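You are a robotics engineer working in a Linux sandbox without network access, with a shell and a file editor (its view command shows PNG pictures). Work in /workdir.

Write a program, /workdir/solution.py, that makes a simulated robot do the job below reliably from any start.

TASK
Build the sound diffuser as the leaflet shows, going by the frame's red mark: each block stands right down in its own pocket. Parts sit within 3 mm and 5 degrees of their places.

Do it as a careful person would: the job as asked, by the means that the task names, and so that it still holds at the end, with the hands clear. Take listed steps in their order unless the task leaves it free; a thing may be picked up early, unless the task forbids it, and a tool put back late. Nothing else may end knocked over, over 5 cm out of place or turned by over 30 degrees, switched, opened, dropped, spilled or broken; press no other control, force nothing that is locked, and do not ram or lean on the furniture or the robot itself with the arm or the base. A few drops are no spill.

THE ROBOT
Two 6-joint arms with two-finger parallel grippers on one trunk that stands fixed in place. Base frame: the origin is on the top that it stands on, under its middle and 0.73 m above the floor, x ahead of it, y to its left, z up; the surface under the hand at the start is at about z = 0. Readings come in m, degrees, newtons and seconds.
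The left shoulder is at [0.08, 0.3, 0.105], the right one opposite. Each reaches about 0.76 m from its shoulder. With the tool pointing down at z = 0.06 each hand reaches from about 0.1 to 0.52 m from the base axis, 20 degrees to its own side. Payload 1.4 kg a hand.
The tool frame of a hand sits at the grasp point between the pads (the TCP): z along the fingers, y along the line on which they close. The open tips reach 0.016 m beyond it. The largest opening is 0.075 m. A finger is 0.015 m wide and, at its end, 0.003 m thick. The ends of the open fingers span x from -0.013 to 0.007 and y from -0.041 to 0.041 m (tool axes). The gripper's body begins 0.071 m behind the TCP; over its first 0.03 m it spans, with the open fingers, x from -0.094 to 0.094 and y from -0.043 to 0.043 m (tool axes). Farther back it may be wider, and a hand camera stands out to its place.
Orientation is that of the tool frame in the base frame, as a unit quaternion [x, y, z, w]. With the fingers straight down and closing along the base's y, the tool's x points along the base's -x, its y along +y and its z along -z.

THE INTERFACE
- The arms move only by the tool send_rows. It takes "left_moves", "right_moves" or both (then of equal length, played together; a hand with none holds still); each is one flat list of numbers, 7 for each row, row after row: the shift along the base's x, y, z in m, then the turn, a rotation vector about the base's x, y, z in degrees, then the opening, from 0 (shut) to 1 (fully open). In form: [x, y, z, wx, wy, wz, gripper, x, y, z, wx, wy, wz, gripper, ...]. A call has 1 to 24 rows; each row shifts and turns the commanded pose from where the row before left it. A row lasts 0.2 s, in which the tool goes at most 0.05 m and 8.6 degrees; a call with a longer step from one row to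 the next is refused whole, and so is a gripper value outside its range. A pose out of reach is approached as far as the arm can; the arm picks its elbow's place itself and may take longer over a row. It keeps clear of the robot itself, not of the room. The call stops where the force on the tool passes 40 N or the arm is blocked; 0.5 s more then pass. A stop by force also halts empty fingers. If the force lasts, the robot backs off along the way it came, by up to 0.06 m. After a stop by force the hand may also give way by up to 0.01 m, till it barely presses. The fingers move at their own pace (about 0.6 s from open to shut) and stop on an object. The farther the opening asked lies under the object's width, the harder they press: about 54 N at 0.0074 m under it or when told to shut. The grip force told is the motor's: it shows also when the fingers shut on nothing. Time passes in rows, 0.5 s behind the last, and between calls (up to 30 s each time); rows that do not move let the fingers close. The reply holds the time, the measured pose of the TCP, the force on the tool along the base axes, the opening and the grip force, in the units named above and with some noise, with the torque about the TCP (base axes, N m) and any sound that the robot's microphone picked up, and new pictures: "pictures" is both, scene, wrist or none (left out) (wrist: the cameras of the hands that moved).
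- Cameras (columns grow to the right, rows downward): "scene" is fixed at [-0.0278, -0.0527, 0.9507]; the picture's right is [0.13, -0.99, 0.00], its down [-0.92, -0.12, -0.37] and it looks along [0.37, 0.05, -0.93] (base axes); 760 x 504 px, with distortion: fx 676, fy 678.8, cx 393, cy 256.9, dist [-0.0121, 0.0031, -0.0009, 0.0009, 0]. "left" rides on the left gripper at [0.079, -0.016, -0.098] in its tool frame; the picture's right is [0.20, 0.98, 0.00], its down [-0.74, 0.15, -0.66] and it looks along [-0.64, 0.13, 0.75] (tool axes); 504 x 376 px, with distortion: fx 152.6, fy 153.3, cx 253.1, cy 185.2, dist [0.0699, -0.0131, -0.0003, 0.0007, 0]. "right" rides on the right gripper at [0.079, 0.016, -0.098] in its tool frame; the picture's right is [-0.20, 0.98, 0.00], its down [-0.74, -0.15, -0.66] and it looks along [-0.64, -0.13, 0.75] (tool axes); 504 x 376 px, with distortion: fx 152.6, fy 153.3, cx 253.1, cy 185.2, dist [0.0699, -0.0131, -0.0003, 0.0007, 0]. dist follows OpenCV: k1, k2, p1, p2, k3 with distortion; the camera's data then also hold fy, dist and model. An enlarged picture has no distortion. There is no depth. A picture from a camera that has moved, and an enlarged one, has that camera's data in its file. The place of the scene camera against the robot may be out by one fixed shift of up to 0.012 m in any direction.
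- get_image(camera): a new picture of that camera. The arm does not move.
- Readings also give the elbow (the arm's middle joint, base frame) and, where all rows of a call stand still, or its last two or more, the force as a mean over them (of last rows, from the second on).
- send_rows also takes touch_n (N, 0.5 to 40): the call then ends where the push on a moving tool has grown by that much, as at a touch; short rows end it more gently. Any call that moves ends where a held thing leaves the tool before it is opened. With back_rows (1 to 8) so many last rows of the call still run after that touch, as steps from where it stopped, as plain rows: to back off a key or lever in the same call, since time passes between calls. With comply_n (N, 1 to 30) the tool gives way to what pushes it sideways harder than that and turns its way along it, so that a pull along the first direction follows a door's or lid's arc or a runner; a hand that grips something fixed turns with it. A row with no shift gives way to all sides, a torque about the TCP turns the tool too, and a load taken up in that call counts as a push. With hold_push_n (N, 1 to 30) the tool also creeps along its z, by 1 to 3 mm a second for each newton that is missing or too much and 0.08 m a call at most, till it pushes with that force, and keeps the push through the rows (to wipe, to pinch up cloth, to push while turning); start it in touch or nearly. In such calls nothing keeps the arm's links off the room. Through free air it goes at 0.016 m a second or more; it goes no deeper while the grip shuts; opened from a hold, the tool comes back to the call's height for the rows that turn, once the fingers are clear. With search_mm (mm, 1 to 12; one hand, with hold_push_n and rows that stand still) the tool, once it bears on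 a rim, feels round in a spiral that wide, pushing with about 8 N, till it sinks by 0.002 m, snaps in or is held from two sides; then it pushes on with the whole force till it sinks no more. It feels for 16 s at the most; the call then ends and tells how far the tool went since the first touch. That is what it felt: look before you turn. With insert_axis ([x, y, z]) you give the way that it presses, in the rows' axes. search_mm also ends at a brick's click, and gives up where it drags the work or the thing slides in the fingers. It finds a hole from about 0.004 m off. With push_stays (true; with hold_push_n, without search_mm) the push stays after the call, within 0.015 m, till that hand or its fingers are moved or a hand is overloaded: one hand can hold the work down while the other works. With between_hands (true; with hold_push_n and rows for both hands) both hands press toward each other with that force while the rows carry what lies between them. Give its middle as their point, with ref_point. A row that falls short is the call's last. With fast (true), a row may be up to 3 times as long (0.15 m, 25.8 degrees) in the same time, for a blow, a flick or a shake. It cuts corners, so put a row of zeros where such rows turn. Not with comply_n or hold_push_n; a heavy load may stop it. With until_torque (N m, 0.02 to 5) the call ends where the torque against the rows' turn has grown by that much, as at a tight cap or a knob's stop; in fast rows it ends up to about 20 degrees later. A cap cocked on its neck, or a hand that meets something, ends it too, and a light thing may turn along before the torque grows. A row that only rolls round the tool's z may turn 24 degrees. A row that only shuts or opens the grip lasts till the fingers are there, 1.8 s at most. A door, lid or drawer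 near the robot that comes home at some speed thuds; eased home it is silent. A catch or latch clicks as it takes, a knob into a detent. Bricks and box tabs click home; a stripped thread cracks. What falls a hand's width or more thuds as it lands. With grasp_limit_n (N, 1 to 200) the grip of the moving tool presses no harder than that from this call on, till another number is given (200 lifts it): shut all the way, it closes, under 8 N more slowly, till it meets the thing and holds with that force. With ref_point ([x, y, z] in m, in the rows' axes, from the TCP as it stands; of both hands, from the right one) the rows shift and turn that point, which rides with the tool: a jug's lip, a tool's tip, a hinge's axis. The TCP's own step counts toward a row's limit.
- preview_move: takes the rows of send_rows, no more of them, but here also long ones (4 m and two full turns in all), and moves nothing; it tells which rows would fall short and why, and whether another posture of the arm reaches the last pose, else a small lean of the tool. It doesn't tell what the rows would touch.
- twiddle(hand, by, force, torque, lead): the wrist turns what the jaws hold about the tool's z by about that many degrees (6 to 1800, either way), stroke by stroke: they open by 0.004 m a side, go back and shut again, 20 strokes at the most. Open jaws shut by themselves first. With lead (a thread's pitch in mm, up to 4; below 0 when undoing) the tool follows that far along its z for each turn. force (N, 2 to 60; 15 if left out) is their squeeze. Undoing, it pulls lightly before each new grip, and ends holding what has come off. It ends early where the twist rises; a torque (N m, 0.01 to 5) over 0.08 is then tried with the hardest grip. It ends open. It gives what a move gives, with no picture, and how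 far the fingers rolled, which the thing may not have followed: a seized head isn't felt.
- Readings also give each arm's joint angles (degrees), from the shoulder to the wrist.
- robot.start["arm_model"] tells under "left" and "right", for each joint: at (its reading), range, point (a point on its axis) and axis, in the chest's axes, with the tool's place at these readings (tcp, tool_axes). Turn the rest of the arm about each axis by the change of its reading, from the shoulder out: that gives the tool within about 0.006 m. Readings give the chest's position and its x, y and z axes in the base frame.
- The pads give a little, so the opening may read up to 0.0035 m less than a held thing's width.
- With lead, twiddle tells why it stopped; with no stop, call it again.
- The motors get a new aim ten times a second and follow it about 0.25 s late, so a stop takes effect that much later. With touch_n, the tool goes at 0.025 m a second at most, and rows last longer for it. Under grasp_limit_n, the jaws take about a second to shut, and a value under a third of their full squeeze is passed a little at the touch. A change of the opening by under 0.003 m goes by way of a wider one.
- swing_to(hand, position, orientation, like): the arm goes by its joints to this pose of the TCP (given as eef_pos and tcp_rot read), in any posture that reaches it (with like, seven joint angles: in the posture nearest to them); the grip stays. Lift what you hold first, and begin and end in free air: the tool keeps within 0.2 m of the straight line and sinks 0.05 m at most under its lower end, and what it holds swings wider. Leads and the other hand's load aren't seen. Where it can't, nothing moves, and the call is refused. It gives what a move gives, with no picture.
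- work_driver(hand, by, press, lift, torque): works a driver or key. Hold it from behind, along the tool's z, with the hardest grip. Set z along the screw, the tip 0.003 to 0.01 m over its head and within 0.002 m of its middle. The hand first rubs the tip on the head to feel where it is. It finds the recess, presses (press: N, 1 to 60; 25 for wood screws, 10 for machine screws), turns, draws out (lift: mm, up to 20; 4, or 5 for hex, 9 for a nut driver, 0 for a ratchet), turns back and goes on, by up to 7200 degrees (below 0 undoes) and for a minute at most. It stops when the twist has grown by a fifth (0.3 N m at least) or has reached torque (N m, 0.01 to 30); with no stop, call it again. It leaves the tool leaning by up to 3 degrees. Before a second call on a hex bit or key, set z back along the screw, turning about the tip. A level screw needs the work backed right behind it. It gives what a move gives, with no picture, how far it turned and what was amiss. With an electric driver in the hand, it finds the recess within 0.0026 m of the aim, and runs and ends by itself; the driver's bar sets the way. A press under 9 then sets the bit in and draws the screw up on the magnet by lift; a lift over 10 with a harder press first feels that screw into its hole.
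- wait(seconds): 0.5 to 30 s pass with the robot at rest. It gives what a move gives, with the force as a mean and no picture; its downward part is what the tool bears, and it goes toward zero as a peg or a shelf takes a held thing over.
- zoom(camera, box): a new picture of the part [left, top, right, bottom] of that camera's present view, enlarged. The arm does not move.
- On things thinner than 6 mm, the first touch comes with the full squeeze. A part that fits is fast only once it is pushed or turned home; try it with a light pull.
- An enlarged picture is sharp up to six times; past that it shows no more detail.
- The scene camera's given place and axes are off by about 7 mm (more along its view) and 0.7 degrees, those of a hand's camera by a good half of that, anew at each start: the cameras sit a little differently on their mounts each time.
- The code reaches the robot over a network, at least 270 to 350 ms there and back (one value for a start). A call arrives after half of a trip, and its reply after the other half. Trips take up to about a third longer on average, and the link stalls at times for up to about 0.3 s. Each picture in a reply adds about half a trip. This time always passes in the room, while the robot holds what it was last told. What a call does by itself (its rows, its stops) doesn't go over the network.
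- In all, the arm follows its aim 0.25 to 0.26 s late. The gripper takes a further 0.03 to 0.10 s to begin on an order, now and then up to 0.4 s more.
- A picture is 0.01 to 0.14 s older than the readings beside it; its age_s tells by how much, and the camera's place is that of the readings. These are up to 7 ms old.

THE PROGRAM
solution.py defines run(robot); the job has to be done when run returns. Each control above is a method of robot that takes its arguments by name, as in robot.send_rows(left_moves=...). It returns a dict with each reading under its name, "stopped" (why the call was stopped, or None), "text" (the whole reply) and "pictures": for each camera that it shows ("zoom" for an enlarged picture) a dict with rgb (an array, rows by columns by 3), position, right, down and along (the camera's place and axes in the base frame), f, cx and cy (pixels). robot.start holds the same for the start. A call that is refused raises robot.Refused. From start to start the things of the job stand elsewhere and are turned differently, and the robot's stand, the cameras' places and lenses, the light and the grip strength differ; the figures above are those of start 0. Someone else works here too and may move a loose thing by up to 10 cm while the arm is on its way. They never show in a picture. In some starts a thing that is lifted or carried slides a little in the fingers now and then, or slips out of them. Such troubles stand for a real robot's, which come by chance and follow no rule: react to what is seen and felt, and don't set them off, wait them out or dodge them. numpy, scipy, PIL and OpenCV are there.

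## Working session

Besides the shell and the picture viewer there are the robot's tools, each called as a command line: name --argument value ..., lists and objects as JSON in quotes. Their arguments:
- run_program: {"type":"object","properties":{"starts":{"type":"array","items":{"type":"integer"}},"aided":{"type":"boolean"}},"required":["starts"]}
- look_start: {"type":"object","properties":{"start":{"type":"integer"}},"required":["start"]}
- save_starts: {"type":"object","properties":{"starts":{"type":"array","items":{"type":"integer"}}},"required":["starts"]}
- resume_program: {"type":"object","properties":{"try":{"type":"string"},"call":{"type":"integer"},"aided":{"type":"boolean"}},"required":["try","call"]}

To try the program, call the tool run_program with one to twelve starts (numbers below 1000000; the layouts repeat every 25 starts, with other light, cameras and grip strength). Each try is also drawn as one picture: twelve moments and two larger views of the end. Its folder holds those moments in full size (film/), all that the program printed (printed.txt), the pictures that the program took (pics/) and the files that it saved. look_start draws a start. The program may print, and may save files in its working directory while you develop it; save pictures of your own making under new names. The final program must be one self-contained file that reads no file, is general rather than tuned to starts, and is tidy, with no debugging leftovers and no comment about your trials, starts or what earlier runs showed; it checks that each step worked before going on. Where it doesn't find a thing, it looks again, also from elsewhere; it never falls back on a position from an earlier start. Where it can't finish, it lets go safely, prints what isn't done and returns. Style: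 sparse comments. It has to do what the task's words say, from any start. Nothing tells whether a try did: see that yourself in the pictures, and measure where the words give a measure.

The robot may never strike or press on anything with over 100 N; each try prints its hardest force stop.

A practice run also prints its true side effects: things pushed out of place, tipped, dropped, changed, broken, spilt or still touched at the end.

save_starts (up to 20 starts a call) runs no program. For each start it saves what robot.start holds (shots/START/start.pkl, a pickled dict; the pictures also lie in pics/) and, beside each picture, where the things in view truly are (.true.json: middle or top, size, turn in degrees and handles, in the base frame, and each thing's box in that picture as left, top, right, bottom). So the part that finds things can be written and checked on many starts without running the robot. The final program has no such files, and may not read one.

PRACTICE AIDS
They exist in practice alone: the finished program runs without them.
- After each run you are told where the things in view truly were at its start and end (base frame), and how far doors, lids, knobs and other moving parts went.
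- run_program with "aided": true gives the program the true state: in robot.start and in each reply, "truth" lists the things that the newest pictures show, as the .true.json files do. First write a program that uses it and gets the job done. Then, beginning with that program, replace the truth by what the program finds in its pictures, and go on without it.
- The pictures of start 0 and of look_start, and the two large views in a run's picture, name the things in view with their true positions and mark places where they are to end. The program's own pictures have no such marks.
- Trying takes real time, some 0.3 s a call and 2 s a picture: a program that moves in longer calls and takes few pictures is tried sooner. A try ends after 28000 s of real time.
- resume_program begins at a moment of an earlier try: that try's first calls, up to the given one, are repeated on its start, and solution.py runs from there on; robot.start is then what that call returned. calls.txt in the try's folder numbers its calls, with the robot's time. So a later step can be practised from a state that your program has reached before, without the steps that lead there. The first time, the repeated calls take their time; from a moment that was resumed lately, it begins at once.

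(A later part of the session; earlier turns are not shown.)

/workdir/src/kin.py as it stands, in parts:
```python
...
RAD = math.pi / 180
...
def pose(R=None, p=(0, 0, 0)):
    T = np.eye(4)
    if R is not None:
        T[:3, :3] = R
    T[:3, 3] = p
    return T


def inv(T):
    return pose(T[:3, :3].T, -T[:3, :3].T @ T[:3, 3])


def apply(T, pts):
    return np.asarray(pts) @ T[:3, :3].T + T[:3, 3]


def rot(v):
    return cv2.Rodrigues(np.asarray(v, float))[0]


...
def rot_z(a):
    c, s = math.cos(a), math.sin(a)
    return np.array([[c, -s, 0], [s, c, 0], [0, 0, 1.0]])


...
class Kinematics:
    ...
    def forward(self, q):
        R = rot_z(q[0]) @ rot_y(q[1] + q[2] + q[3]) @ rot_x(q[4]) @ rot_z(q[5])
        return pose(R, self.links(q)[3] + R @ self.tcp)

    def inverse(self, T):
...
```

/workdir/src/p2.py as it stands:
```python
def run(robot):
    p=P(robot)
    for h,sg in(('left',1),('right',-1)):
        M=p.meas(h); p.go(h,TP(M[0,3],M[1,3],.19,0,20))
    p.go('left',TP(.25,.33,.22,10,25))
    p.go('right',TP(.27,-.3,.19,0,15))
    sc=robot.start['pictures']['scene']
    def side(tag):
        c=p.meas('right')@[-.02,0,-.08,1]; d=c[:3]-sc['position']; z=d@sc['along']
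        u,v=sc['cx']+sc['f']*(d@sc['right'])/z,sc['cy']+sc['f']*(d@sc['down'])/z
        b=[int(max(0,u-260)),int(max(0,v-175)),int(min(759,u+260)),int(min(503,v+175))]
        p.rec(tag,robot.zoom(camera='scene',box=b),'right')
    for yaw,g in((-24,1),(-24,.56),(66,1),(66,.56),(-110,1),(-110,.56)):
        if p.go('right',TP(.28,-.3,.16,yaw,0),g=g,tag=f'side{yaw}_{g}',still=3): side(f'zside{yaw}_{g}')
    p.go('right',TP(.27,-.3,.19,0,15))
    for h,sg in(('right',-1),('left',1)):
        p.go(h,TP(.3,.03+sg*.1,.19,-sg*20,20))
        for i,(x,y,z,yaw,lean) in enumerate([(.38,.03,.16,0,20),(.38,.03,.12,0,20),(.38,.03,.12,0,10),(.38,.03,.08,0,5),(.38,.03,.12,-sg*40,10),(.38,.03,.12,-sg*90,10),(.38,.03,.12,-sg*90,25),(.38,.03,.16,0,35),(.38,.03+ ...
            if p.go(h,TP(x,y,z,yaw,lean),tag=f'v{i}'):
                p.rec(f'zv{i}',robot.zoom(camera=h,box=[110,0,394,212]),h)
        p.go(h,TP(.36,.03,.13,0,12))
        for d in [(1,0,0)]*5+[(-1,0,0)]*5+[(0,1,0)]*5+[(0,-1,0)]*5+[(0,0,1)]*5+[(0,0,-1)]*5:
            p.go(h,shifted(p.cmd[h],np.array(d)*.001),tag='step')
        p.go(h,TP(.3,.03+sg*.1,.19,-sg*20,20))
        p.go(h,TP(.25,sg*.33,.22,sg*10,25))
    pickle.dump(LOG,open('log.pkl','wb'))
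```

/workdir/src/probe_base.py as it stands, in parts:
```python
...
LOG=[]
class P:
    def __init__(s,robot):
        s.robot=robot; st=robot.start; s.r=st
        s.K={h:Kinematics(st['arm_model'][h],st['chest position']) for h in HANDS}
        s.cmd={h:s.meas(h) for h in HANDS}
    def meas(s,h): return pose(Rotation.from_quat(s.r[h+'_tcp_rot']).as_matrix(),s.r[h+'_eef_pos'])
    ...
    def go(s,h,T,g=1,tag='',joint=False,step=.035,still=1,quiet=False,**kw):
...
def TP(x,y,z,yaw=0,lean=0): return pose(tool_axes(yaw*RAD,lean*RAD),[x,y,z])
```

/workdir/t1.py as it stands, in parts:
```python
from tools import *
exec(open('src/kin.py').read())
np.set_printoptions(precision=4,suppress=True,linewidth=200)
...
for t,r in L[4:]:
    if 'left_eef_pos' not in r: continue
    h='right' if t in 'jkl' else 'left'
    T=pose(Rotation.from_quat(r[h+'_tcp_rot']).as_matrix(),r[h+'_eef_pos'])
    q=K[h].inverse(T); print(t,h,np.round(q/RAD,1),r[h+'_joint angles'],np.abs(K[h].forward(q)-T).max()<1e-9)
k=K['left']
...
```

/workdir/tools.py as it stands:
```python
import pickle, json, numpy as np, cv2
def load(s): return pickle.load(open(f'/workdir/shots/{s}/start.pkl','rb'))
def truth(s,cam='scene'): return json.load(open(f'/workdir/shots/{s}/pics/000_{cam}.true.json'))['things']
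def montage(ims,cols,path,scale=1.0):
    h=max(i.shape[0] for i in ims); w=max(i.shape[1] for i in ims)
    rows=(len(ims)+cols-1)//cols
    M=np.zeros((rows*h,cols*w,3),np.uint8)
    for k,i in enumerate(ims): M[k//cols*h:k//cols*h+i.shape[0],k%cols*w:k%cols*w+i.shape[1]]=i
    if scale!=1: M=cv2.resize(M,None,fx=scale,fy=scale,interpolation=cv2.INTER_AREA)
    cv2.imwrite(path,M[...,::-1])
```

```bash
cd /workdir; grep -v '^step' runs/005_start3/printed.txt | cut -c1-140; grep '^step right' runs/005_start3/printed.txt | cut -c12-75 | paste - - ; cat > t2.py <<'E'
from tools import *
exec(open('src/kin.py').read())
L=pickle.load(open('runs/005_start3/log.pkl','rb'))
ims=[];last=None
for tag,h,cmd,r in L:
    if 'right_eef_pos' in r: last=r
    if tag.startswith('zside'):
        p=r['pictures']['zoom']; T=pose(Rotation.from_quat(last['right_tcp_rot']).as_matrix(),last['right_eef_pos'])
        # rectify on the tool plane facing the camera
        v=T[:3,:3].T@(p['position']-T[:3,3]); ax=0 if abs(v[1])>abs(v[0]) else 1
        a,z=np.meshgrid(np.arange(-.13,.13,.0005),np.arange(-.2,.04,.0005))
        X=np.zeros(a.shape+(3,));X[...,ax]=a;X[...,2]=z
        W=apply(T,X)-p['position']; zz=W@p['along']
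        im=cv2.remap(p['rgb'],(p['cx']+p['f']*(W@p['right'])/zz).astype('f4'),(p['cy']+p['f']*(W@p['down'])/zz).astype('f4'),cv2.INTER_CUBIC)
        im=(255*(im/255.)**.55).astype('u1')
        for k in range(-12,13,2):
            for j in range(-20,4,2): cv2.circle(im,(260+k*20,400+j*20),2 if k and j else 3,(255,0,0) if k and j else (0,255,0),-1)
        cv2.putText(im,tag+' '+'xy'[ax]+str(np.round(v,2)),(5,20),0,.6,(255,255,0),2); ims.append(im)
montage(ims,3,'tmp/a.png')
E
python3 t2.py
```

```text
 left [0.3976 0.2969 0.19  ] err [-1.  -1.7 -0.9] [-0.1  0.2 -0. ] F [1.1, 0.9, 0.0] gap 0.075 1.5
 right [ 0.398  -0.2964  0.19  ] err [-0.9 -0.2 -0.7] [0.  0.1 0. ] F [-0.2, -0.4, 0.1] gap 0.075 3.1
 left [0.25 0.33 0.22] err [ 1.5 -0.7  1.9] [ 0.2 -0.4 -0.1] F [0.9, -0.8, 1.2] gap 0.075 5.2
 right [ 0.27 -0.3   0.19] err [ 0.7 -1.9  0. ] [-0.1 -0.1 -0.1] F [0.1, 0.5, 0.5] gap 0.075 7.0
side-24_1 right [ 0.28 -0.3   0.16] err [-0.9 -1.7 -1.1] [-0.2 -0.2  0.1] F [-0.7, 0.7, -0.9] gap 0.075 9.2
side-24_0.56 right [ 0.28 -0.3   0.16] err [-0.8 -1.6 -1.1] [-0.2 -0.3  0.2] F [-0.5, -0.4, 0.9] gap 0.0421 11.7
side66_1 right [ 0.28 -0.3   0.16] err [ 1.   0.2 -1.3] [ 0.1 -0.1 -0.1] F [0.7, -0.7, -0.9] gap 0.075 16.0
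side66_0.56 right [ 0.28 -0.3   0.16] err [ 0.9  0.3 -1.4] [ 0.1 -0.1 -0.2] F [1.1, -0.6, 0.2] gap 0.0421 18.4
side-110_1 right [ 0.28 -0.3   0.16] err [ 1.  -0.4  0.9] [-0.2 -0.1  0.3] F [0.3, 0.9, -0.1] gap 0.075 25.8
side-110_0.56 right [ 0.28 -0.3   0.16] err [ 0.3 -0.2  0. ] [-0.3 -0.   0. ] F [0.0, 0.6, -0.1] gap 0.0421 28.0
 right [ 0.27 -0.3   0.19] err [ 0.8 -1.2 -2.1] [-0.1 -0.1 -0.1] F [0.2, -0.4, -0.1] gap 0.075 32.3
 right [ 0.3  -0.07  0.19] err [ 0.9 -2.6  0.6] [ 0.1 -0.2  0.2] F [-1.1, -1.8, -1.6] gap 0.075 34.7
SKIP v0 0.16865951071927773
v1 right [0.38 0.03 0.12] err [-1.2 -1.7  3.7] [0.2 0.1 0. ] F [-1.9, -2.5, 0.1] gap 0.075 36.8
SKIP v2 -3.721014970292363
v3 right [0.38 0.03 0.08] err [-0.5 -0.9  4.6] [ 0.2 -0.6  0.2] F [2.5, 2.0, 0.3] gap 0.075 38.8
SKIP v4 -1.064273267587175
SKIP v5 -3.5247239122536613
v6 right [0.38 0.03 0.12] err [ 0.5  0.2 -3.7] [-0.3  0.1  0.1] F [-0.4, -0.2, -0.5] gap 0.075 42.7
v7 right [0.38 0.03 0.16] err [-0.5 -1.  -0.1] [ 0.2 -0.3  0.1] F [1.7, 3.7, 0.9] gap 0.075 46.6
SKIP v8 -1.0838742408490394
v9 right [ 0.34 -0.01  0.13] err [ 1.1  0.3 -4.1] [-0.2  0.1  0.3] F [3.1, 3.1, 2.3] gap 0.075 49.9
 right [0.36 0.03 0.13] err [ 0.2 -0.3 -0.9] [ 0.1  0.1 -0.3] F [-1.4, -2.6, -0.9] gap 0.075 52.7
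SKIP step 0.8953017963733512
SKIP step 0.8265010687759896
SKIP step 0.6806323053319403
 right [ 0.3  -0.07  0.19] err [ 1.3  1.1 -2.6] [-0.1 -0.  -0.1] F [1.4, 1.8, 1.9] gap 0.075 87.8
 right [ 0.25 -0.33  0.22] err [-0.5 -1.7 -0.6] [-0.   0.1  0.1] F [0.1, -1.6, 1.2] gap 0.075 90.5
 left [0.3  0.13 0.19] err [-0.4  2.4  1.9] [0. 0. 0.] F [-1.3, 0.4, -1.2] gap 0.075 92.7
v0 left [0.38 0.03 0.16] err [1.3 3.  0.5] [-0.  -0.   0.2] F [-2.4, 3.0, -2.0] gap 0.075 94.5
v1 left [0.38 0.03 0.12] err [ 0.2  0.  -3.4] [0.4 0.7 0.2] F [-1.3, 1.3, -1.0] gap 0.075 96.4
v2 left [0.38 0.03 0.12] err [-0.9 -0.9  0.4] [ 0.1 -0.4 -0.2] F [2.5, -0.9, 0.1] gap 0.075 98.2
v3 left [0.38 0.03 0.08] err [-0.4 -1.8  1.8] [ 0.1 -0.3 -0.1] F [1.0, -0.2, 0.1] gap 0.075 100.1
v4 left [0.38 0.03 0.12] err [ 0.6  0.3 -1.5] [0.5 0.2 0.4] F [-0.3, 0.0, -0.5] gap 0.075 102.8
v5 left [0.38 0.03 0.12] err [0.5 0.4 1.3] [ 0.3 -0.4  0.3] F [-1.0, 0.3, -1.4] gap 0.075 105.7
v6 left [0.38 0.03 0.12] err [-0.3 -0.5 -1.1] [ 0.4 -0.   0.2] F [0.6, -0.8, 0.7] gap 0.075 107.5
v7 left [0.38 0.03 0.16] err [0.7 0.4 0.3] [-0.1 -0.2  0.1] F [-0.1, 1.3, -0.6] gap 0.075 111.5
v8 left [0.38 0.07 0.12] err [-0.1  0.4  1.3] [ 0.1 -0.2  0.1] F [-1.2, 0.7, -0.2] gap 0.075 113.8
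v9 left [0.34 0.07 0.13] err [-0.6  0.3 -2.5] [ 0.4  0.3 -0.5] F [2.3, -0.8, -1.3] gap 0.075 116.6
 left [0.36 0.03 0.13] err [-0.9  0.1  0.5] [-0.   0.2  0.3] F [2.4, -1.2, 0.6] gap 0.075 119.6
 left [0.3  0.13 0.19] err [ 1.2  0.9 -1.9] [0.5 0.2 0.2] F [0.3, -0.9, 0.5] gap 0.075 158.3
 left [0.25 0.33 0.22] err [ 1.8 -1.1 -2.5] [0.1 0.2 0.2] F [0.2, 0.3, -1.0] gap 0.075 160.6
[0.361 0.03  0.13 ] err [ 0.6  0.4 -1.5] [ 0.3 -0.1 -0.3] F [-0.	[0.362 0.03  0.13 ] err [ 0.1  0.5 -1. ] [ 0.3 -0.1 -0.3] F [-1.
[0.363 0.03  0.13 ] err [ 0.   0.3 -0.8] [ 0.3 -0.1 -0.3] F [-0.	[0.364 0.03  0.13 ] err [ 0.   0.5 -1.6] [ 0.3 -0.  -0.2] F [-1.
[0.363 0.03  0.13 ] err [ 0.8  0.7 -1.4] [ 0.3 -0.  -0.2] F [0.6	[0.362 0.03  0.13 ] err [ 1.5  0.8 -1.7] [ 0.3  0.1 -0.2] F [0.2
[0.361 0.03  0.13 ] err [ 0.  -0.5 -4.7] [-0.3  0.5 -0.1] F [-1.	[0.36 0.03 0.13] err [ 1.  -0.4 -4.8] [-0.2  0.5 -0.1] F [0.8, 1
[0.359 0.03  0.13 ] err [ 1.4 -0.6 -4.4] [-0.1  0.2  0.2] F [4.1	[0.359 0.031 0.13 ] err [ 0.4 -1.  -5. ] [-0.   0.3  0.3] F [0.5
[0.359 0.032 0.13 ] err [ 1.  -0.5 -1.2] [ 0.3 -0.1  0.3] F [0.0	[0.359 0.033 0.13 ] err [ 1.4  0.  -0.9] [ 0.4 -0.2  0.4] F [-1.
[0.359 0.034 0.13 ] err [ 0.9 -1.1 -0.5] [ 0.4 -0.1  0.4] F [-0.	[0.359 0.033 0.13 ] err [ 1.1 -0.2 -0.2] [ 0.4 -0.1  0.4] F [-0.
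[0.359 0.032 0.13 ] err [ 1.1  0.8 -0.2] [ 0.4 -0.1  0.4] F [-1.	[0.359 0.031 0.13 ] err [ 0.1  0.9 -0.8] [0.1 0.1 0.4] F [3.1, 3
[0.359 0.03  0.13 ] err [ 0.3  0.7 -3.8] [-0.1  0.4  0.1] F [1.6	[0.359 0.029 0.13 ] err [-0.4  0.7 -4. ] [-0.1  0.4  0.1] F [0.7
[0.359 0.029 0.131] err [-0.4  0.6 -3.7] [-0.1  0.4  0.1] F [-1.	[0.359 0.029 0.132] err [ 0.1  0.6 -2.6] [-0.   0.2  0.1] F [0.2
[0.359 0.029 0.133] err [ 0.1  1.1 -0.7] [ 0.2 -0.   0.1] F [0.3	[0.359 0.029 0.134] err [ 0.5  1.  -0.5] [ 0.2 -0.   0.1] F [-1.
[0.359 0.029 0.133] err [ 0.4  0.8 -1. ] [0.1 0.1 0.1] F [-0.8, 	[0.359 0.029 0.132] err [ 0.   1.1 -3. ] [-0.1  0.3  0.2] F [1.1
[0.359 0.029 0.131] err [-1.   0.1 -4.1] [-0.2  0.5  0.1] F [1.2	[0.359 0.029 0.13 ] err [-0.5  0.2 -4.4] [-0.2  0.4  0.1] F [0.9
[0.359 0.029 0.129] err [-0.2  0.9 -1.8] [-0.   0.2  0.2] F [-0.	
```

View /workdir/tmp/a.png

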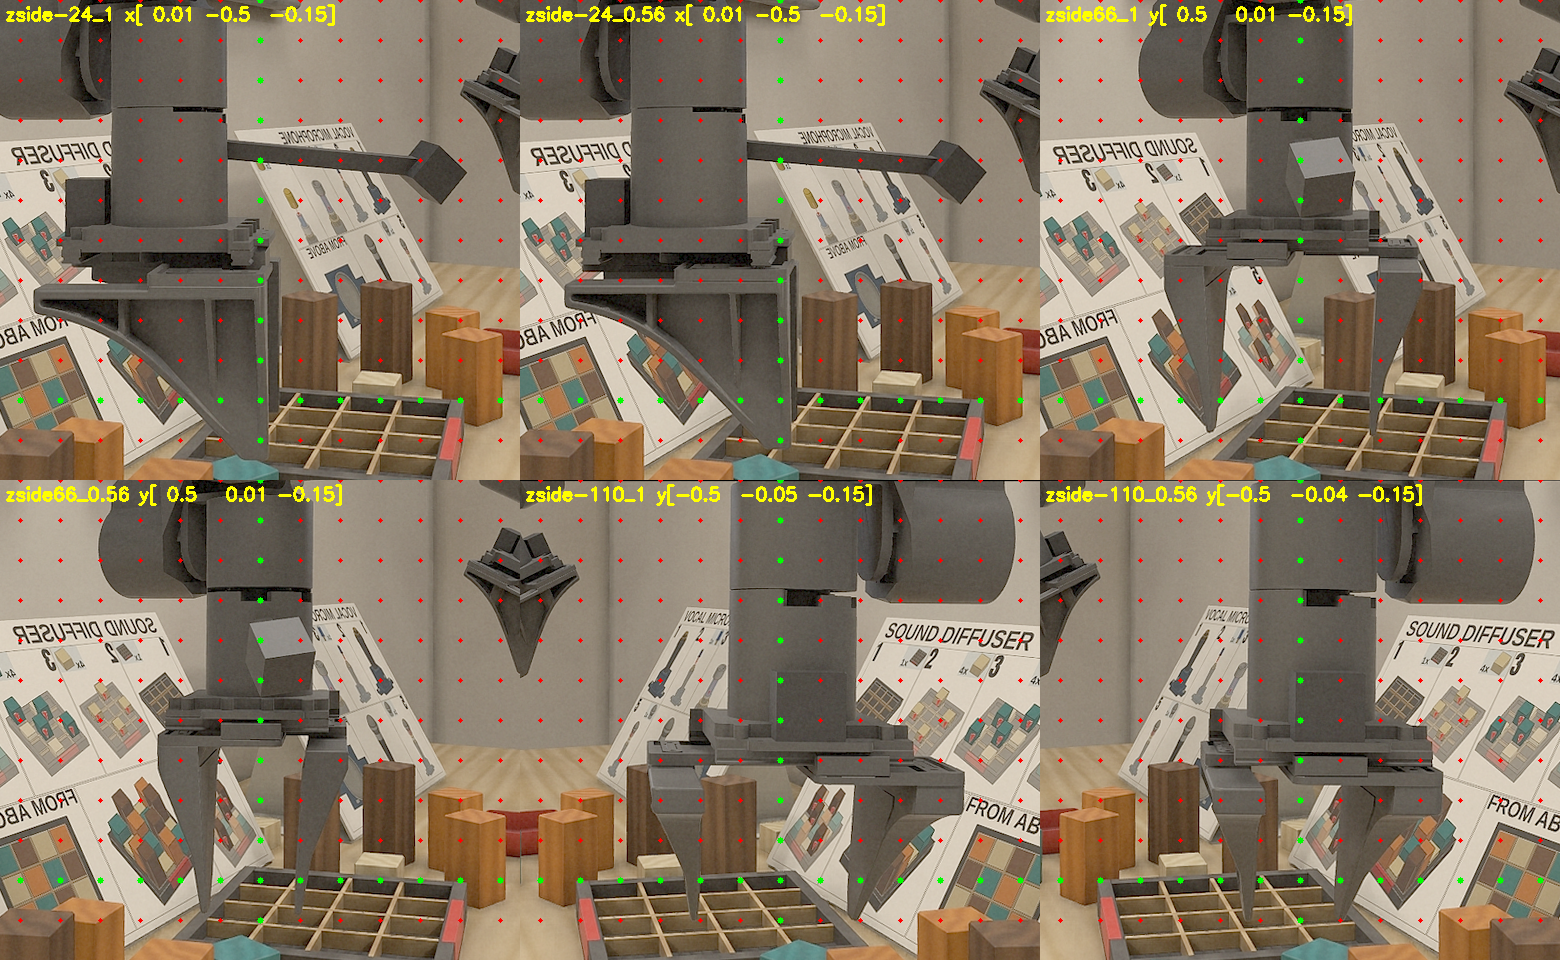

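```bash
cd /workdir; python3 -c "
from tools import *
L=pickle.load(open('runs/005_start3/log.pkl','rb'))
ims=[r['pictures']['zoom']['rgb'] for t,h,c,r in L if t in('zv1','zv3','zv6','zv9')]
montage(ims[:2]+ims[-4:],3,'tmp/a.png')
print([(r['pictures']['zoom']['f'],r['pictures']['zoom']['cx'],r['pictures']['zoom']['cy']) for t,h,c,r in L if t=='zv1'],[r.keys() for t,h,c,r in L if t=='zv1'][0])
"
```

```text
[(284.0, 254.1, 323.8), (284.0, 254.1, 323.8)] dict_keys(['stopped', 'text', '1.86 times; it has an f, cx and cy of its own', 'truth', 'pictures'])
```

View /workdir/tmp/a.png

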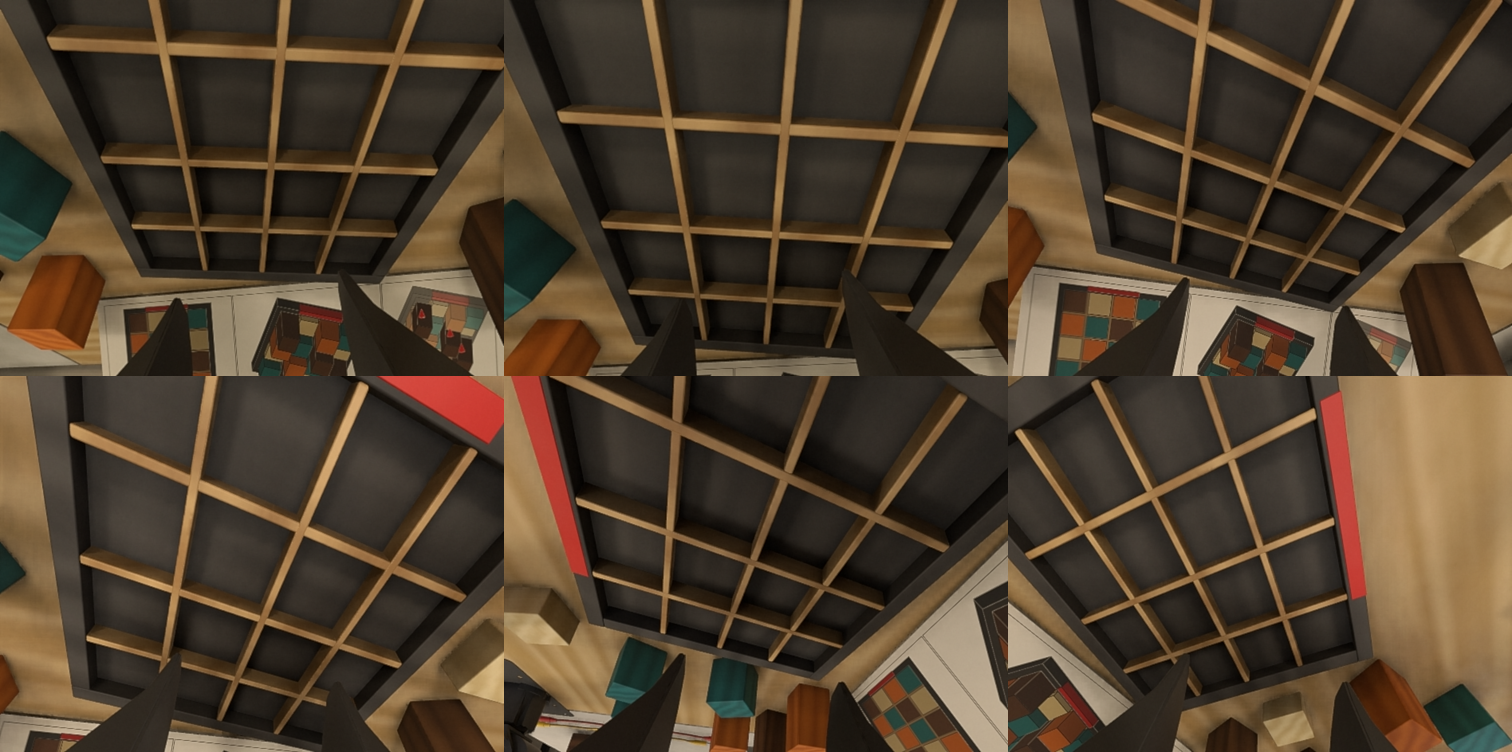

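```bash
cd /workdir; cat >> tools.py <<'E'
exec(open('/workdir/src/kin.py').read())
from scipy.optimize import least_squares
np.set_printoptions(precision=4,suppress=True,linewidth=200)
CORN=np.array([[x,y,z] for x in(-.5,.5) for y in(-.5,.5) for z in(-.5,.5)])
def camT(p): return pose(Rotation.from_matrix(np.c_[p['right'],p['down'],p['along']]).as_matrix(),p['position'])
def proj(p,T,X):
    c=apply(inv(T),X); x,y=c[...,0]/c[...,2],c[...,1]/c[...,2]
    k=p.get('dist',np.zeros(5)); r2=x*x+y*y; s=1+k[0]*r2+k[1]*r2*r2
    xd=x*s+2*k[2]*x*y+k[3]*(r2+2*x*x); yd=y*s+k[2]*(r2+2*y*y)+2*k[3]*x*y
    return np.stack([p['cx']+p['f']*xd,p['cy']+p.get('fy',p['f'])*yd],-1)
def thingT(t): return pose(rot_z(t['yaw']*RAD),t['centre'])
def truecam(p,things):
    T0=camT(p);H,W=p['rgb'].shape[:2]
    things=[t for t in things if 'block' in t['name'] and t['box'][0]>2 and t['box'][1]>2 and t['box'][2]<W-3 and t['box'][3]<H-3]
    f=lambda x:pose(rot(x[:3])@T0[:3,:3],T0[:3,3]+x[3:])
    def res(x):
        o=[]
        for t in things:
            u=proj(p,f(x),apply(thingT(t),CORN*t['size'])); o+=list(np.r_[u.min(0),u.max(0)]-t['box'])
        return np.r_[o,x[:3]/.2,x[3:]/.05]
    s=least_squares(res,np.zeros(6),loss='soft_l1')
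    return f(s.x),s.x,len(things),np.median(np.abs(s.fun))
E
python3 -c "
from tools import *
for s in range(0,14):
    d=load(s);o=[]
    for c in ['scene','left','right']:
        p=d['pictures'][c];T,x,n,e=truecam(p,truth(s,c))
        if c!='scene':
            M=pose(Rotation.from_quat(d[c+'_tcp_rot']).as_matrix(),d[c+'_eef_pos']); tt=(T@inv(camT(p))@M)[:3,3]-M[:3,3]
        else: tt=x[3:]
        o.append('%s n%d e%.1f r%s t%s'%(c[0],n,e,np.round(x[:3]/RAD,1),np.round(tt*1000)))
    print(s,' | '.join(o))
"
```

```text
Traceback (most recent call last):
  File "<string>", line 6, in <module>
    p=d['pictures'][c];T,x,n,e=truecam(p,truth(s,c))
                               ~~~~~~~^^^^^^^^^^^^^^
  File "/workdir/tools.py", line 24, in truecam
    things=[t for t in things if 'block' in t['name'] and t['box'][0]>2 and t['box'][1]>2 and t['box'][2]<W-3 and t['box'][3]<H-3]
                                                          ~^^^^^^^
KeyError: 'box'
```

```bash
cd /workdir; sed -i "s/if 'block' in t\['name'\] and t\['box'\]\[0\]>2/if 'block' in t['name'] and 'box' in t and t['box'][0]>2/" tools.py
python3 -c "
from tools import *
for s in range(0,14):
    d=load(s);o=[]
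    for c in ['scene','left','right']:
        p=d['pictures'][c];T,x,n,e=truecam(p,truth(s,c))
        if c!='scene':
            M=pose(Rotation.from_quat(d[c+'_tcp_rot']).as_matrix(),d[c+'_eef_pos']); tt=(T@inv(camT(p))@M)[:3,3]-M[:3,3]
        else: tt=x[3:]
        o.append('%s n%d e%.1f r%s t%s'%(c[0],n,e,np.round(x[:3]/RAD,1),np.round(tt*1000)))
    print(s,' | '.join(o))
"
```

```text
0 s n15 e0.5 r[-0.5  0.9 -0.1] t[10.  4. -2.] | l n4 e0.3 r[-0.4  0.1  3.2] t[-3. -3.  3.] | r n4 e0.2 r[-2.2 -2.6  0.9] t[-4.  5.  0.]
1 s n15 e0.5 r[0.3 0.4 0.7] t[-6.  9.  3.] | l n4 e0.3 r[0.4 2.1 0.3] t[-5. -4.  9.] | r n3 e0.2 r[-1.7 -1.5 -1. ] t[8. 9. 3.]
2 s n15 e0.4 r[ 0.1  1.1 -0.2] t[11.  1. -7.] | l n3 e0.2 r[-1.   3.6  1.4] t[ 0. -0. 11.] | r n4 e0.2 r[-0.1 -1.5 -1.4] t[1. 4. 1.]
3 s n14 e0.7 r[-0.   0.2 -0.1] t[ 3.  8. -2.] | l n5 e0.3 r[-0.7 -0.1 -1.1] t[-3. -3.  3.] | r n4 e0.3 r[-2.8  1.3  3.7] t[ 0. -3.  2.]
4 s n15 e0.5 r[1.  0.4 0.2] t[  2. -10.  -2.] | l n1 e0.2 r[ 6.2 -4.1 -9.8] t[ 9. 17. 18.] | r n4 e0.2 r[2.4 0.2 0.9] t[-3.  4.  7.]
5 s n13 e0.5 r[ 1.  -0.2  0.2] t[-4. -7. -2.] | l n3 e0.1 r[-0.8 -0.8  1. ] t[ 5.  1. -1.] | r n4 e0.5 r[-5.   0.9  2.3] t[ 7.  2. 10.]
6 s n15 e0.6 r[-0.3  0.9  0.3] t[19.  0. -2.] | l n3 e0.2 r[ 2.2 -4.2 -2.7] t[-1. -3.  2.] | r n4 e0.3 r[-1.5  2.6  0.5] t[-6. -1.  5.]
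7 s n15 e0.6 r[ 0.1 -0.3  0. ] t[  4. -12.  -6.] | l n3 e0.5 r[-4.4  7.3 -5.4] t[17. 13. 11.] | r n4 e0.3 r[ 0.1  0.4 -0.5] t[-4.  1.  7.]
8 s n15 e0.5 r[ 0.6 -0.2 -0.2] t[12. -5. -8.] | l n1 e0.0 r[ 0.1  0.1 -0.7] t[-5.  3.  7.] | r n5 e0.5 r[ 2.6  0.8 -3.8] t[1. 3. 1.]
9 s n15 e0.6 r[-0.3  0.9  0.7] t[ 9. -2.  6.] | l n4 e0.2 r[1.1 2.6 1.3] t[-3.  0.  7.] | r n4 e0.4 r[-0.5 -2.8  1.5] t[ 3. -1.  6.]
10 s n15 e0.4 r[ 0.4  0.2 -0.4] t[-1. -5.  6.] | l n3 e0.2 r[ 0.7 -1.   3.8] t[-8. -2. 10.] | r n4 e0.3 r[-3.7  1.3  1.6] t[-2.  5.  9.]
11 s n15 e0.6 r[ 0.8  1.3 -0.3] t[ 22. -13.   9.] | l n1 e0.1 r[-0.2 -0.5 -6. ] t[12.  0.  9.] | r n4 e0.2 r[ 2.2  0.5 -2.5] t[9. 1. 2.]
12 s n15 e0.5 r[-0.1  0.7 -0.1] t[15. -3.  1.] | l n1 e0.1 r[-1.  -0.  -4.7] t[12. -0. -7.] | r n4 e0.4 r[-2.3  1.5  4.9] t[-4.  1.  1.]
13 s n12 e0.4 r[0.7 0.3 0.2] t[-4. -9. -4.] | l n3 e0.4 r[-5.   0.3  1. ] t[-5. 15.  0.] | r n4 e0.3 r[-0.6  1.7  1.7] t[3. 1. 3.]
```

```bash
cd /workdir; cat > t3.py <<'E'
from tools import *
KN={'short block':0,'medium block':1,'long block':2,'extra long block':3}
out={}
for s in range(33):
    d=load(s);p=d['pictures']['scene'];T=truth(s);C,_,_,_=truecam(p,T)
    im=cv2.GaussianBlur(p['rgb'],(0,0),1).astype(float)
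    def col(X):
        u=proj(p,C,X); ok=(u[:,0]>0)&(u[:,0]<759)&(u[:,1]>0)&(u[:,1]<503); u=u[ok].round().astype(int)
        return np.median(im[u[:,1],u[:,0]],0) if len(u) else None
    fr=[t for t in T if 'frame' in t['name']][0]
    g=np.random.rand(2000,3)*[.36,.5,0]+[fr['centre'][0]-.24,fr['centre'][1]-.25,0]
    tab=col(g); out.setdefault('table',[]).append(tab)
    for t in T:
        if t['name'] in KN:
            B=thingT(t);sz=np.array(t['size']);r=(np.random.rand(50,3)-.5)*.6
            for ax,sg in((2,1),(0,1),(0,-1),(1,1),(1,-1)):
                n=B[:3,ax]*sg;v=C[:3,3]-B[:3,3]
                if n@v/np.linalg.norm(v)<.25: continue
                q=r.copy();q[:,ax]=.5*sg;c=col(apply(B,q*sz))
                if c is not None: out.setdefault((t['name'],'top' if ax==2 else 'side'),[]).append(np.r_[c,tab])
    F=thingT(fr)
    out.setdefault(('red','top'),[]).append(np.r_[col(apply(F,np.c_[np.linspace(-.03,.03,20),np.full(20,-.0975),np.full(20,.016)])),tab])
    out.setdefault(('rim','top'),[]).append(np.r_[col(apply(F,np.c_[np.linspace(-.09,.09,20),np.full(20,.0975),np.full(20,.016)])),tab])
print(np.array(out['table']).round().astype(int).T)
im=np.full((800,1000,3),255,'u1')
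for k,v in out.items():
    if k=='table':continue
    v=np.log(np.array(v)+4);d=v[:,:3]-v[:,3:]
    f=np.c_[d[:,0]-d[:,1],d[:,1]-d[:,2],d.mean(1)]
    print(k,len(f),*['%.2f/%.2f/%.2f '%tuple(np.percentile(f[:,i],[10,50,90])) for i in range(3)])
    c={'short block':(200,180,0),'medium block':(0,150,150),'long block':(255,100,0),'extra long block':(90,30,0),'red':(255,0,255),'rim':(0,0,0)}[k[0]]
    for a in f:
        cv2.circle(im,(int(250+a[0]*170),int(400-a[1]*400)),3,c,-1 if k[1]=='top' else 1)
        cv2.circle(im,(int(750+a[0]*170),int(200-a[2]*300)),3,c,-1 if k[1]=='top' else 1)
cv2.circle(im,(250,400),6,(0,0,255),1);cv2.circle(im,(750,200),6,(0,0,255),1)
montage([im],1,'tmp/a.png')
E
python3 t3.py
```

```text
[[152 111 139  97 116 131 166 145 135 118 111 139 128 151 124 134 112 156  80  94 132 154 153  76 111 164 147 131 110 156 103 131 134]
 [117  83 105  67  88 102 127 114 107  94  84 109  97 118  91 108  80 102  61  74  98 116 125  59  84 124 120 103  80 131  83 102  98]
 [ 77  57  68  47  58  76  81  77  74  69  55  75  62  82  57  75  52  66  46  57  65  80  88  43  56  75  85  73  51 100  64  68  68]]
('short block', 'top') 129 -0.12/-0.09/-0.05  -0.07/-0.02/0.07  -0.04/0.42/0.64 
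('short block', 'side') 141 -0.08/-0.00/0.09  -0.05/0.12/0.24  -0.74/-0.30/0.13 
('medium block', 'top') 132 -0.90/-0.80/-0.69  -0.34/-0.30/-0.23  -0.35/-0.17/0.05 
('medium block', 'side') 148 -0.86/-0.71/-0.44  -0.25/-0.18/-0.11  -1.07/-0.76/-0.35 
('long block', 'top') 131 0.29/0.35/0.38  0.22/0.39/0.48  -0.37/-0.12/0.11 
('long block', 'side') 171 0.32/0.42/0.47  0.41/0.65/0.79  -0.95/-0.58/-0.25 
('extra long block', 'top') 99 -0.14/0.07/0.13  -0.20/-0.06/0.05  -0.86/-0.44/-0.07 
('extra long block', 'side') 128 -0.04/0.18/0.24  -0.15/0.17/0.26  -1.25/-0.88/-0.52 
('red', 'top') 33 0.72/0.81/0.92  -0.25/-0.21/-0.11  -0.19/-0.14/-0.05 
('rim', 'top') 33 -0.19/-0.14/-0.12  -0.26/-0.23/-0.14  -0.52/-0.47/-0.24 
```

View /workdir/tmp/a.png

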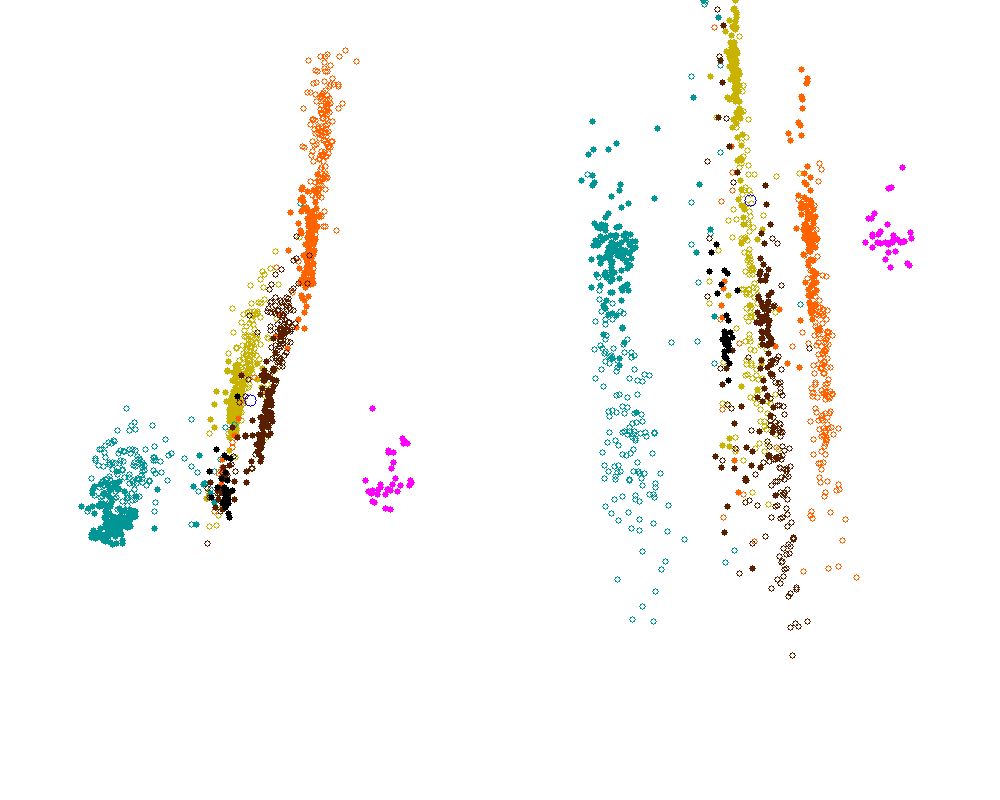

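```bash
cd /workdir; cat > t4.py <<'E'
from tools import *
L=pickle.load(open('runs/005_start3/log.pkl','rb'))
F=pose(rot_z(-10*RAD),[.369,.029,0])
def boxes(g):
    pitch,th,zt,zf,rin=g
    B=[]
    for s in(-1,1):
        B+=[([min(s*rin,s*.1035),-.1035,0],[max(s*rin,s*.1035),.1035,.032]),([-.1035,min(s*rin,s*.1035),0],[.1035,max(s*rin,s*.1035),.032])]
    for k in(-1,0,1):
        B+=[([k*pitch-th/2,-rin,zf],[k*pitch+th/2,rin,zt]),([-rin,k*pitch-th/2,zf],[rin,k*pitch+th/2,zt])]
    return np.array(B)
def samples(g):
    pitch,th,zt,zf,rin=g;S=[]
    for ax in(0,1):
        e=np.eye(3)[ax];o=np.eye(3)[1-ax];Z=np.eye(3)[2]
        for s in(-1,1):
            for k in(-1,0,1):
                for j in range(4):
                    for t in np.linspace(-.014,.014,5):
                        p=e*(k*pitch+s*th/2)+o*((j-1.5)*.0465+t)
                        S+=[(p+Z*zt,o,e*s,Z,1),(p+Z*zf,o,e*s,-Z,1)]
            for t in np.linspace(-.095,.095,30):
                S+=[(e*s*.1035+o*t+Z*.032,o,e*s,Z,-1),(e*s*.1035+o*t,o,e*s,-Z,-1)]
                if abs(t)<.085 and not(ax==0 and s<0): S+=[(e*s*rin+o*t+Z*.032,o,-e*s,Z,2)]
    return [np.array(x) for x in zip(*S)]
def hidden(c,X,B):
    d=c-X;d=np.where(np.abs(d)<1e-9,1e-9,d)
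    a=(B[None,:,0]+2e-4-X[:,None])/d[:,None];b=(B[None,:,1]-2e-4-X[:,None])/d[:,None]
    t0=np.minimum(a,b).max(2);t1=np.maximum(a,b).min(2)
    return ((t0<t1)&(t1>0)&(t0<1)).any(1)
V=[];last=None
for tag,h,c,r in L:
    if 'left_eef_pos' in r: last=r
    if tag.startswith('zv'):
        p=r['pictures']['zoom'];M=pose(Rotation.from_quat(last[h+'_tcp_rot']).as_matrix(),last[h+'_eef_pos'])
        C0=camT(p);C,_,n,_=truecam(p,r['truth'])
        V.append(dict(tag=tag,h=h,p=p,M=M,C0=C0,C=C0,q=last[h+'_joint angles'],I=cv2.GaussianBlur(p['rgb'].astype('f4').mean(2),(0,0),.8)))
g=np.array([.0465,.003,.026,.012,.0915])
def pert(v,x): return pose(rot(x[:3]),v['M'][:3,3]+x[3:])@pose(None,-v['M'][:3,3])@v['C0']
rng=np.random.default_rng(0)
for v in V:
    c=np.array([[i,j] for i in range(4) for j in range(4)])-1.5
    t=np.linspace(-.088,.088,16)
    br=np.array([[a,k*.0465,.024] for k in(-1,0,1) for a in t]+[[k*.0465,a,.024] for k in(-1,0,1) for a in t])
    dk=np.array([[*(a*.0465+o),.02] for a in c for o in([0,0],[.01,.01],[-.01,.01],[.01,-.01],[-.01,-.01])]+[[a,s*.098,.032] for s in(-1,1) for a in t])
    I=cv2.GaussianBlur(np.clip(v['I'],50,100)-75,(0,0),2.5);I=np.pad(I,1)
    def sc(x):
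        C=pert(v,x);o=0
        for X,w in((br,1),(dk,-1)):
            u=np.clip(proj(v['p'],C,apply(F,X))+1,0,[505,377]).round().astype(int);o+=w*I[u[:,1],u[:,0]].mean()
        return o
    xs=rng.normal(size=(2500,6))*([3*RAD]*3+[.004]*3)
    for it in range(6):
        s=np.array([sc(x) for x in xs]);b=xs[np.argsort(-s)[:10]]
        xs=np.r_[b,np.repeat(b,30,0)+rng.normal(size=(300,6))*np.array([1*RAD]*3+[.002]*3)*.7**it]
    v['x']=b[0]
def measure(v,g,R):
    C=pert(v,v['x']);X,d,n1,n2,pol=samples(g);c=apply(inv(F),C[:3,3])
    a=((c-X)*n1).sum(1)>0;b=((c-X)*n2).sum(1)>0
    ok=np.where(pol==2,a&b,a^b)&~hidden(c,X,boxes(g))
    u=proj(v['p'],C,apply(F,X));t=proj(v['p'],C,apply(F,X+d*1e-4))-u;n=t[:,::-1]*[1,-1];n/=np.linalg.norm(n,axis=1)[:,None]
    o=np.where(a[:,None],n2,n1); o=np.where((pol==2)[:,None],-n2,o)
    n*=np.sign(((proj(v['p'],C,apply(F,X+o*1e-4))-u)*n).sum(1))[:,None]
    ok&=(u>8).all(1)&(u<[496,270]).all(1)
    ts=np.arange(-R-1,R+1.1,.5);P=u[:,None]+n[:,None]*ts[:,None]
    pr=ndimage.map_coordinates(v['I'],[P[...,1],P[...,0]],order=1)
    G=(pr[:,:-2]-pr[:,2:])*np.sign(pol)[:,None];k=G[:,1:-1].argmax(1)+1;i=np.arange(len(k))
    l,m,r=G[i,k-1],G[i,k],G[i,k+1];ok&=(m>3)&(m>=l)&(m>=r)
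    off=ts[k+1]+.25*(l-r)/np.minimum(l-2*m+r,-1e-6)
    return np.where(ok)[0],(u+n*off[:,None])[ok],n[ok]
for R in(6,4,3,2,2):
    ms=[measure(v,g,R) for v in V]
    def res(z):
        X=apply(F,samples(z[:5]*.001)[0])
        return np.concatenate([((proj(v['p'],pert(v,z[5+6*i:11+6*i]*.001),X[m[0]])-m[1])*m[2]).sum(1) for i,(v,m) in enumerate(zip(V,ms))])
    s=least_squares(res,np.r_[g,np.concatenate([v['x'] for v in V])]*1000,loss='cauchy',f_scale=.5,max_nfev=8)
    g=s.x[:5]*.001
    for i,v in enumerate(V): v['x']=s.x[5+6*i:11+6*i]*.001
    print(R,g*1000,np.median(np.abs(s.fun)),len(s.fun))
for v,m in zip(V,ms):
    x=v['x'];R=v['M'][:3,:3]
    print(v['tag'],v['h'],len(m[0]),'world',np.round(x[:3]/RAD,1),np.round(x[3:]*1000,1),'tool',np.round(R.T@x[:3]/RAD,1),np.round(R.T@x[3:]*1000,1),v['q'])
E
time python3 t4.py
```

```text
6 [47.1248  3.2591 25.5856 11.8671 89.5872] 0.7829845414432044 3130
4 [47.0853  3.4387 26.0035 12.4615 89.3849] 0.4786171303875549 2885
3 [46.7762  3.6927 32.1572 19.2944 91.7428] 0.1422816508716157 2751
2 [46.7707  3.7294 32.1561 19.3495 91.8009] 0.12285496648189792 3304
2 [46.775   3.7199 32.1782 19.3422 91.8112] 0.11695240254925918 3295
zv1 right 262 world [-5.  -0.8  2.8] [ 3.  -9.6 -6. ] tool [ 3.7 -0.7 -4.3] [-0.7 -9.6  6.6] [47.2, 38.0, 0.0, 53.5, 74.5, 104.4, 45.5]
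zv3 right 142 world [-4.4 -0.6  3.5] [ 2.1 -8.5 -5.9] tool [ 4.  -0.6 -3.9] [-1.5 -8.5  6.1] [43.4, 51.8, 0.0, 38.2, 85.8, 93.7, 43.1]
zv6 right 189 world [-4.1 -1.7  2.7] [ 3.9 -3.4 -8. ] tool [ 0.4  4.1 -3.2] [ 6.5 -3.9  5.9] [43.1, 33.8, 0.0, 62.6, 66.0, 72.1, -44.1]
zv7 right 251 world [-5.6 -0.9  2.1] [ 2.8 -9.1 -6. ] tool [ 3.3 -0.9 -5. ] [ 1.2 -9.1  6.5] [51.7, 27.3, 0.0, 65.2, 63.6, 116.7, 45.9]
zv9 right 178 world [-4.3 -0.4  3.6] [-1.4 -7.5 -6.9] tool [ 2.5 -3.6 -3.6] [-4.8 -5.9  6.9] [39.7, 30.2, 0.0, 66.0, 84.0, 90.1, 89.4]
zv0 left 302 world [ 0.6 -0.3 -1.5] [-2.6 -1.4 -1.5] tool [-0.1 -0.3  1.7] [ 2.9 -1.4  0.5] [41.1, 27.6, 0.0, 61.4, 75.7, 103.0, 39.6]
zv1 left 255 world [ 0.6 -0.2 -1.5] [-1.9 -0.6 -1.8] tool [-0.1 -0.2  1.6] [ 2.4 -0.6  1.1] [41.5, 26.9, 0.0, 72.5, 66.1, 103.1, 39.9]
zv2 left 227 world [ 0.4 -0.3 -1.7] [-3.  -2.1 -1. ] tool [-0.1 -0.3  1.7] [ 3.2 -2.1  0.5] [39.2, 34.6, 0.0, 59.3, 78.0, 96.6, 38.6]
zv3 left 149 world [ 0.2 -0.3 -1.6] [-2.5 -1.7 -1. ] tool [-0.  -0.3  1.7] [ 2.6 -1.7  0.7] [38.0, 38.6, 0.0, 61.9, 75.4, 93.2, 37.8]
zv4 left 233 world [ 0.4 -0.3 -1.5] [-1.8  1.5 -1.4] tool [-0.2  0.   1.5] [ 2.6 -0.   1. ] [40.2, 35.7, 0.0, 58.2, 76.6, 90.4, 0.5]
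zv5 left 193 world [ 0.3 -0.4 -1.4] [-0.1  3.9 -1.4] tool [-0.2  0.3  1.4] [ 4.1 -0.1  0.8] [41.7, 34.9, 0.0, 58.8, 79.5, 83.1, -47.6]
zv6 left 229 world [ 0.5 -0.6 -1.6] [-1.2  2.4 -2. ] tool [0.1 0.4 1.7] [ 3.  -1.2  0.8] [37.0, 24.3, 0.0, 76.2, 64.0, 70.6, -50.1]
zv7 left 257 world [ 1.1 -0.2 -1.5] [-2.1 -1.2 -2.5] tool [-0.  -0.2  1.9] [ 3.1 -1.2  0.8] [45.9, 15.8, 0.0, 81.3, 56.7, 114.3, 40.3]
zv8 left 218 world [ 0.1 -0.3 -1.6] [-2.8 -2.1 -0.2] tool [ 0.  -0.3  1.6] [ 2.8 -2.1 -0.1] [33.4, 32.7, 0.0, 62.5, 80.5, 92.9, 33.4]
zv9 left 210 world [ 0.  -0.8 -1.6] [-0.4 -3.4 -0.4] tool [ 0.6 -0.5  1.6] [ 2.8 -1.9  0.4] [32.6, 21.2, 0.0, 78.8, 80.5, 90.1, 82.2]
real	0m18.848s
user	0m21.495s
sys	0m0.164s
```

```bash
cd /workdir; cat > src/p3.py <<'E'
def run(robot):
    p=P(robot); rng=np.random.default_rng(1)
    for h,sg in(('left',1),('right',-1)):
        M=p.meas(h); p.go(h,TP(M[0,3],M[1,3],.19,0,20),quiet=True)
        p.go(h,TP(.25,sg*.33,.24,sg*10,28),quiet=True)
    for h,sg in(('left',1),('right',-1)):
        K=p.K[h]; n=0
        while n<24:
            q=np.array([-sg*rng.uniform(-15,85),rng.uniform(-30,45),rng.uniform(30,110),rng.uniform(40,84),rng.uniform(-30,30),rng.uniform(-112,112)])*RAD
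            T=K.forward(q); pts=apply(T,[[0,0,.016],[.09,0,-.1],[-.1,0,-.06]])
            if pts[:,2].min()<.15 or pts[:,0].max()>.47 or pts[:,0].min()<.15 or T[2,2]>-.7: continue
            d=T[:3,:3]@[-.3,0,.95]; g=pts[1]-d*pts[1,2]/d[2]
            if not(.18<g[0]<.45 and abs(g[1])<.27): continue
            q0=K.inverse(p.cmd[h])
            if min(apply(K.forward(q0+t*(q-q0)),[[0,0,.016],[.09,0,-.1],[-.1,0,-.06]])[:,2].min() for t in np.linspace(0,1,12))<.145: continue
            n+=1; p.go(h,T,joint=True,step=.045,tag='cal',quiet=True,pictures='wrist')
        p.go(h,TP(.25,sg*.33,.24,sg*10,28),joint=True,quiet=True)
    pickle.dump(LOG,open('log.pkl','wb'))
E
cat src/kin.py src/probe_base.py src/p3.py > solution.py
```

```text
(no output)
```

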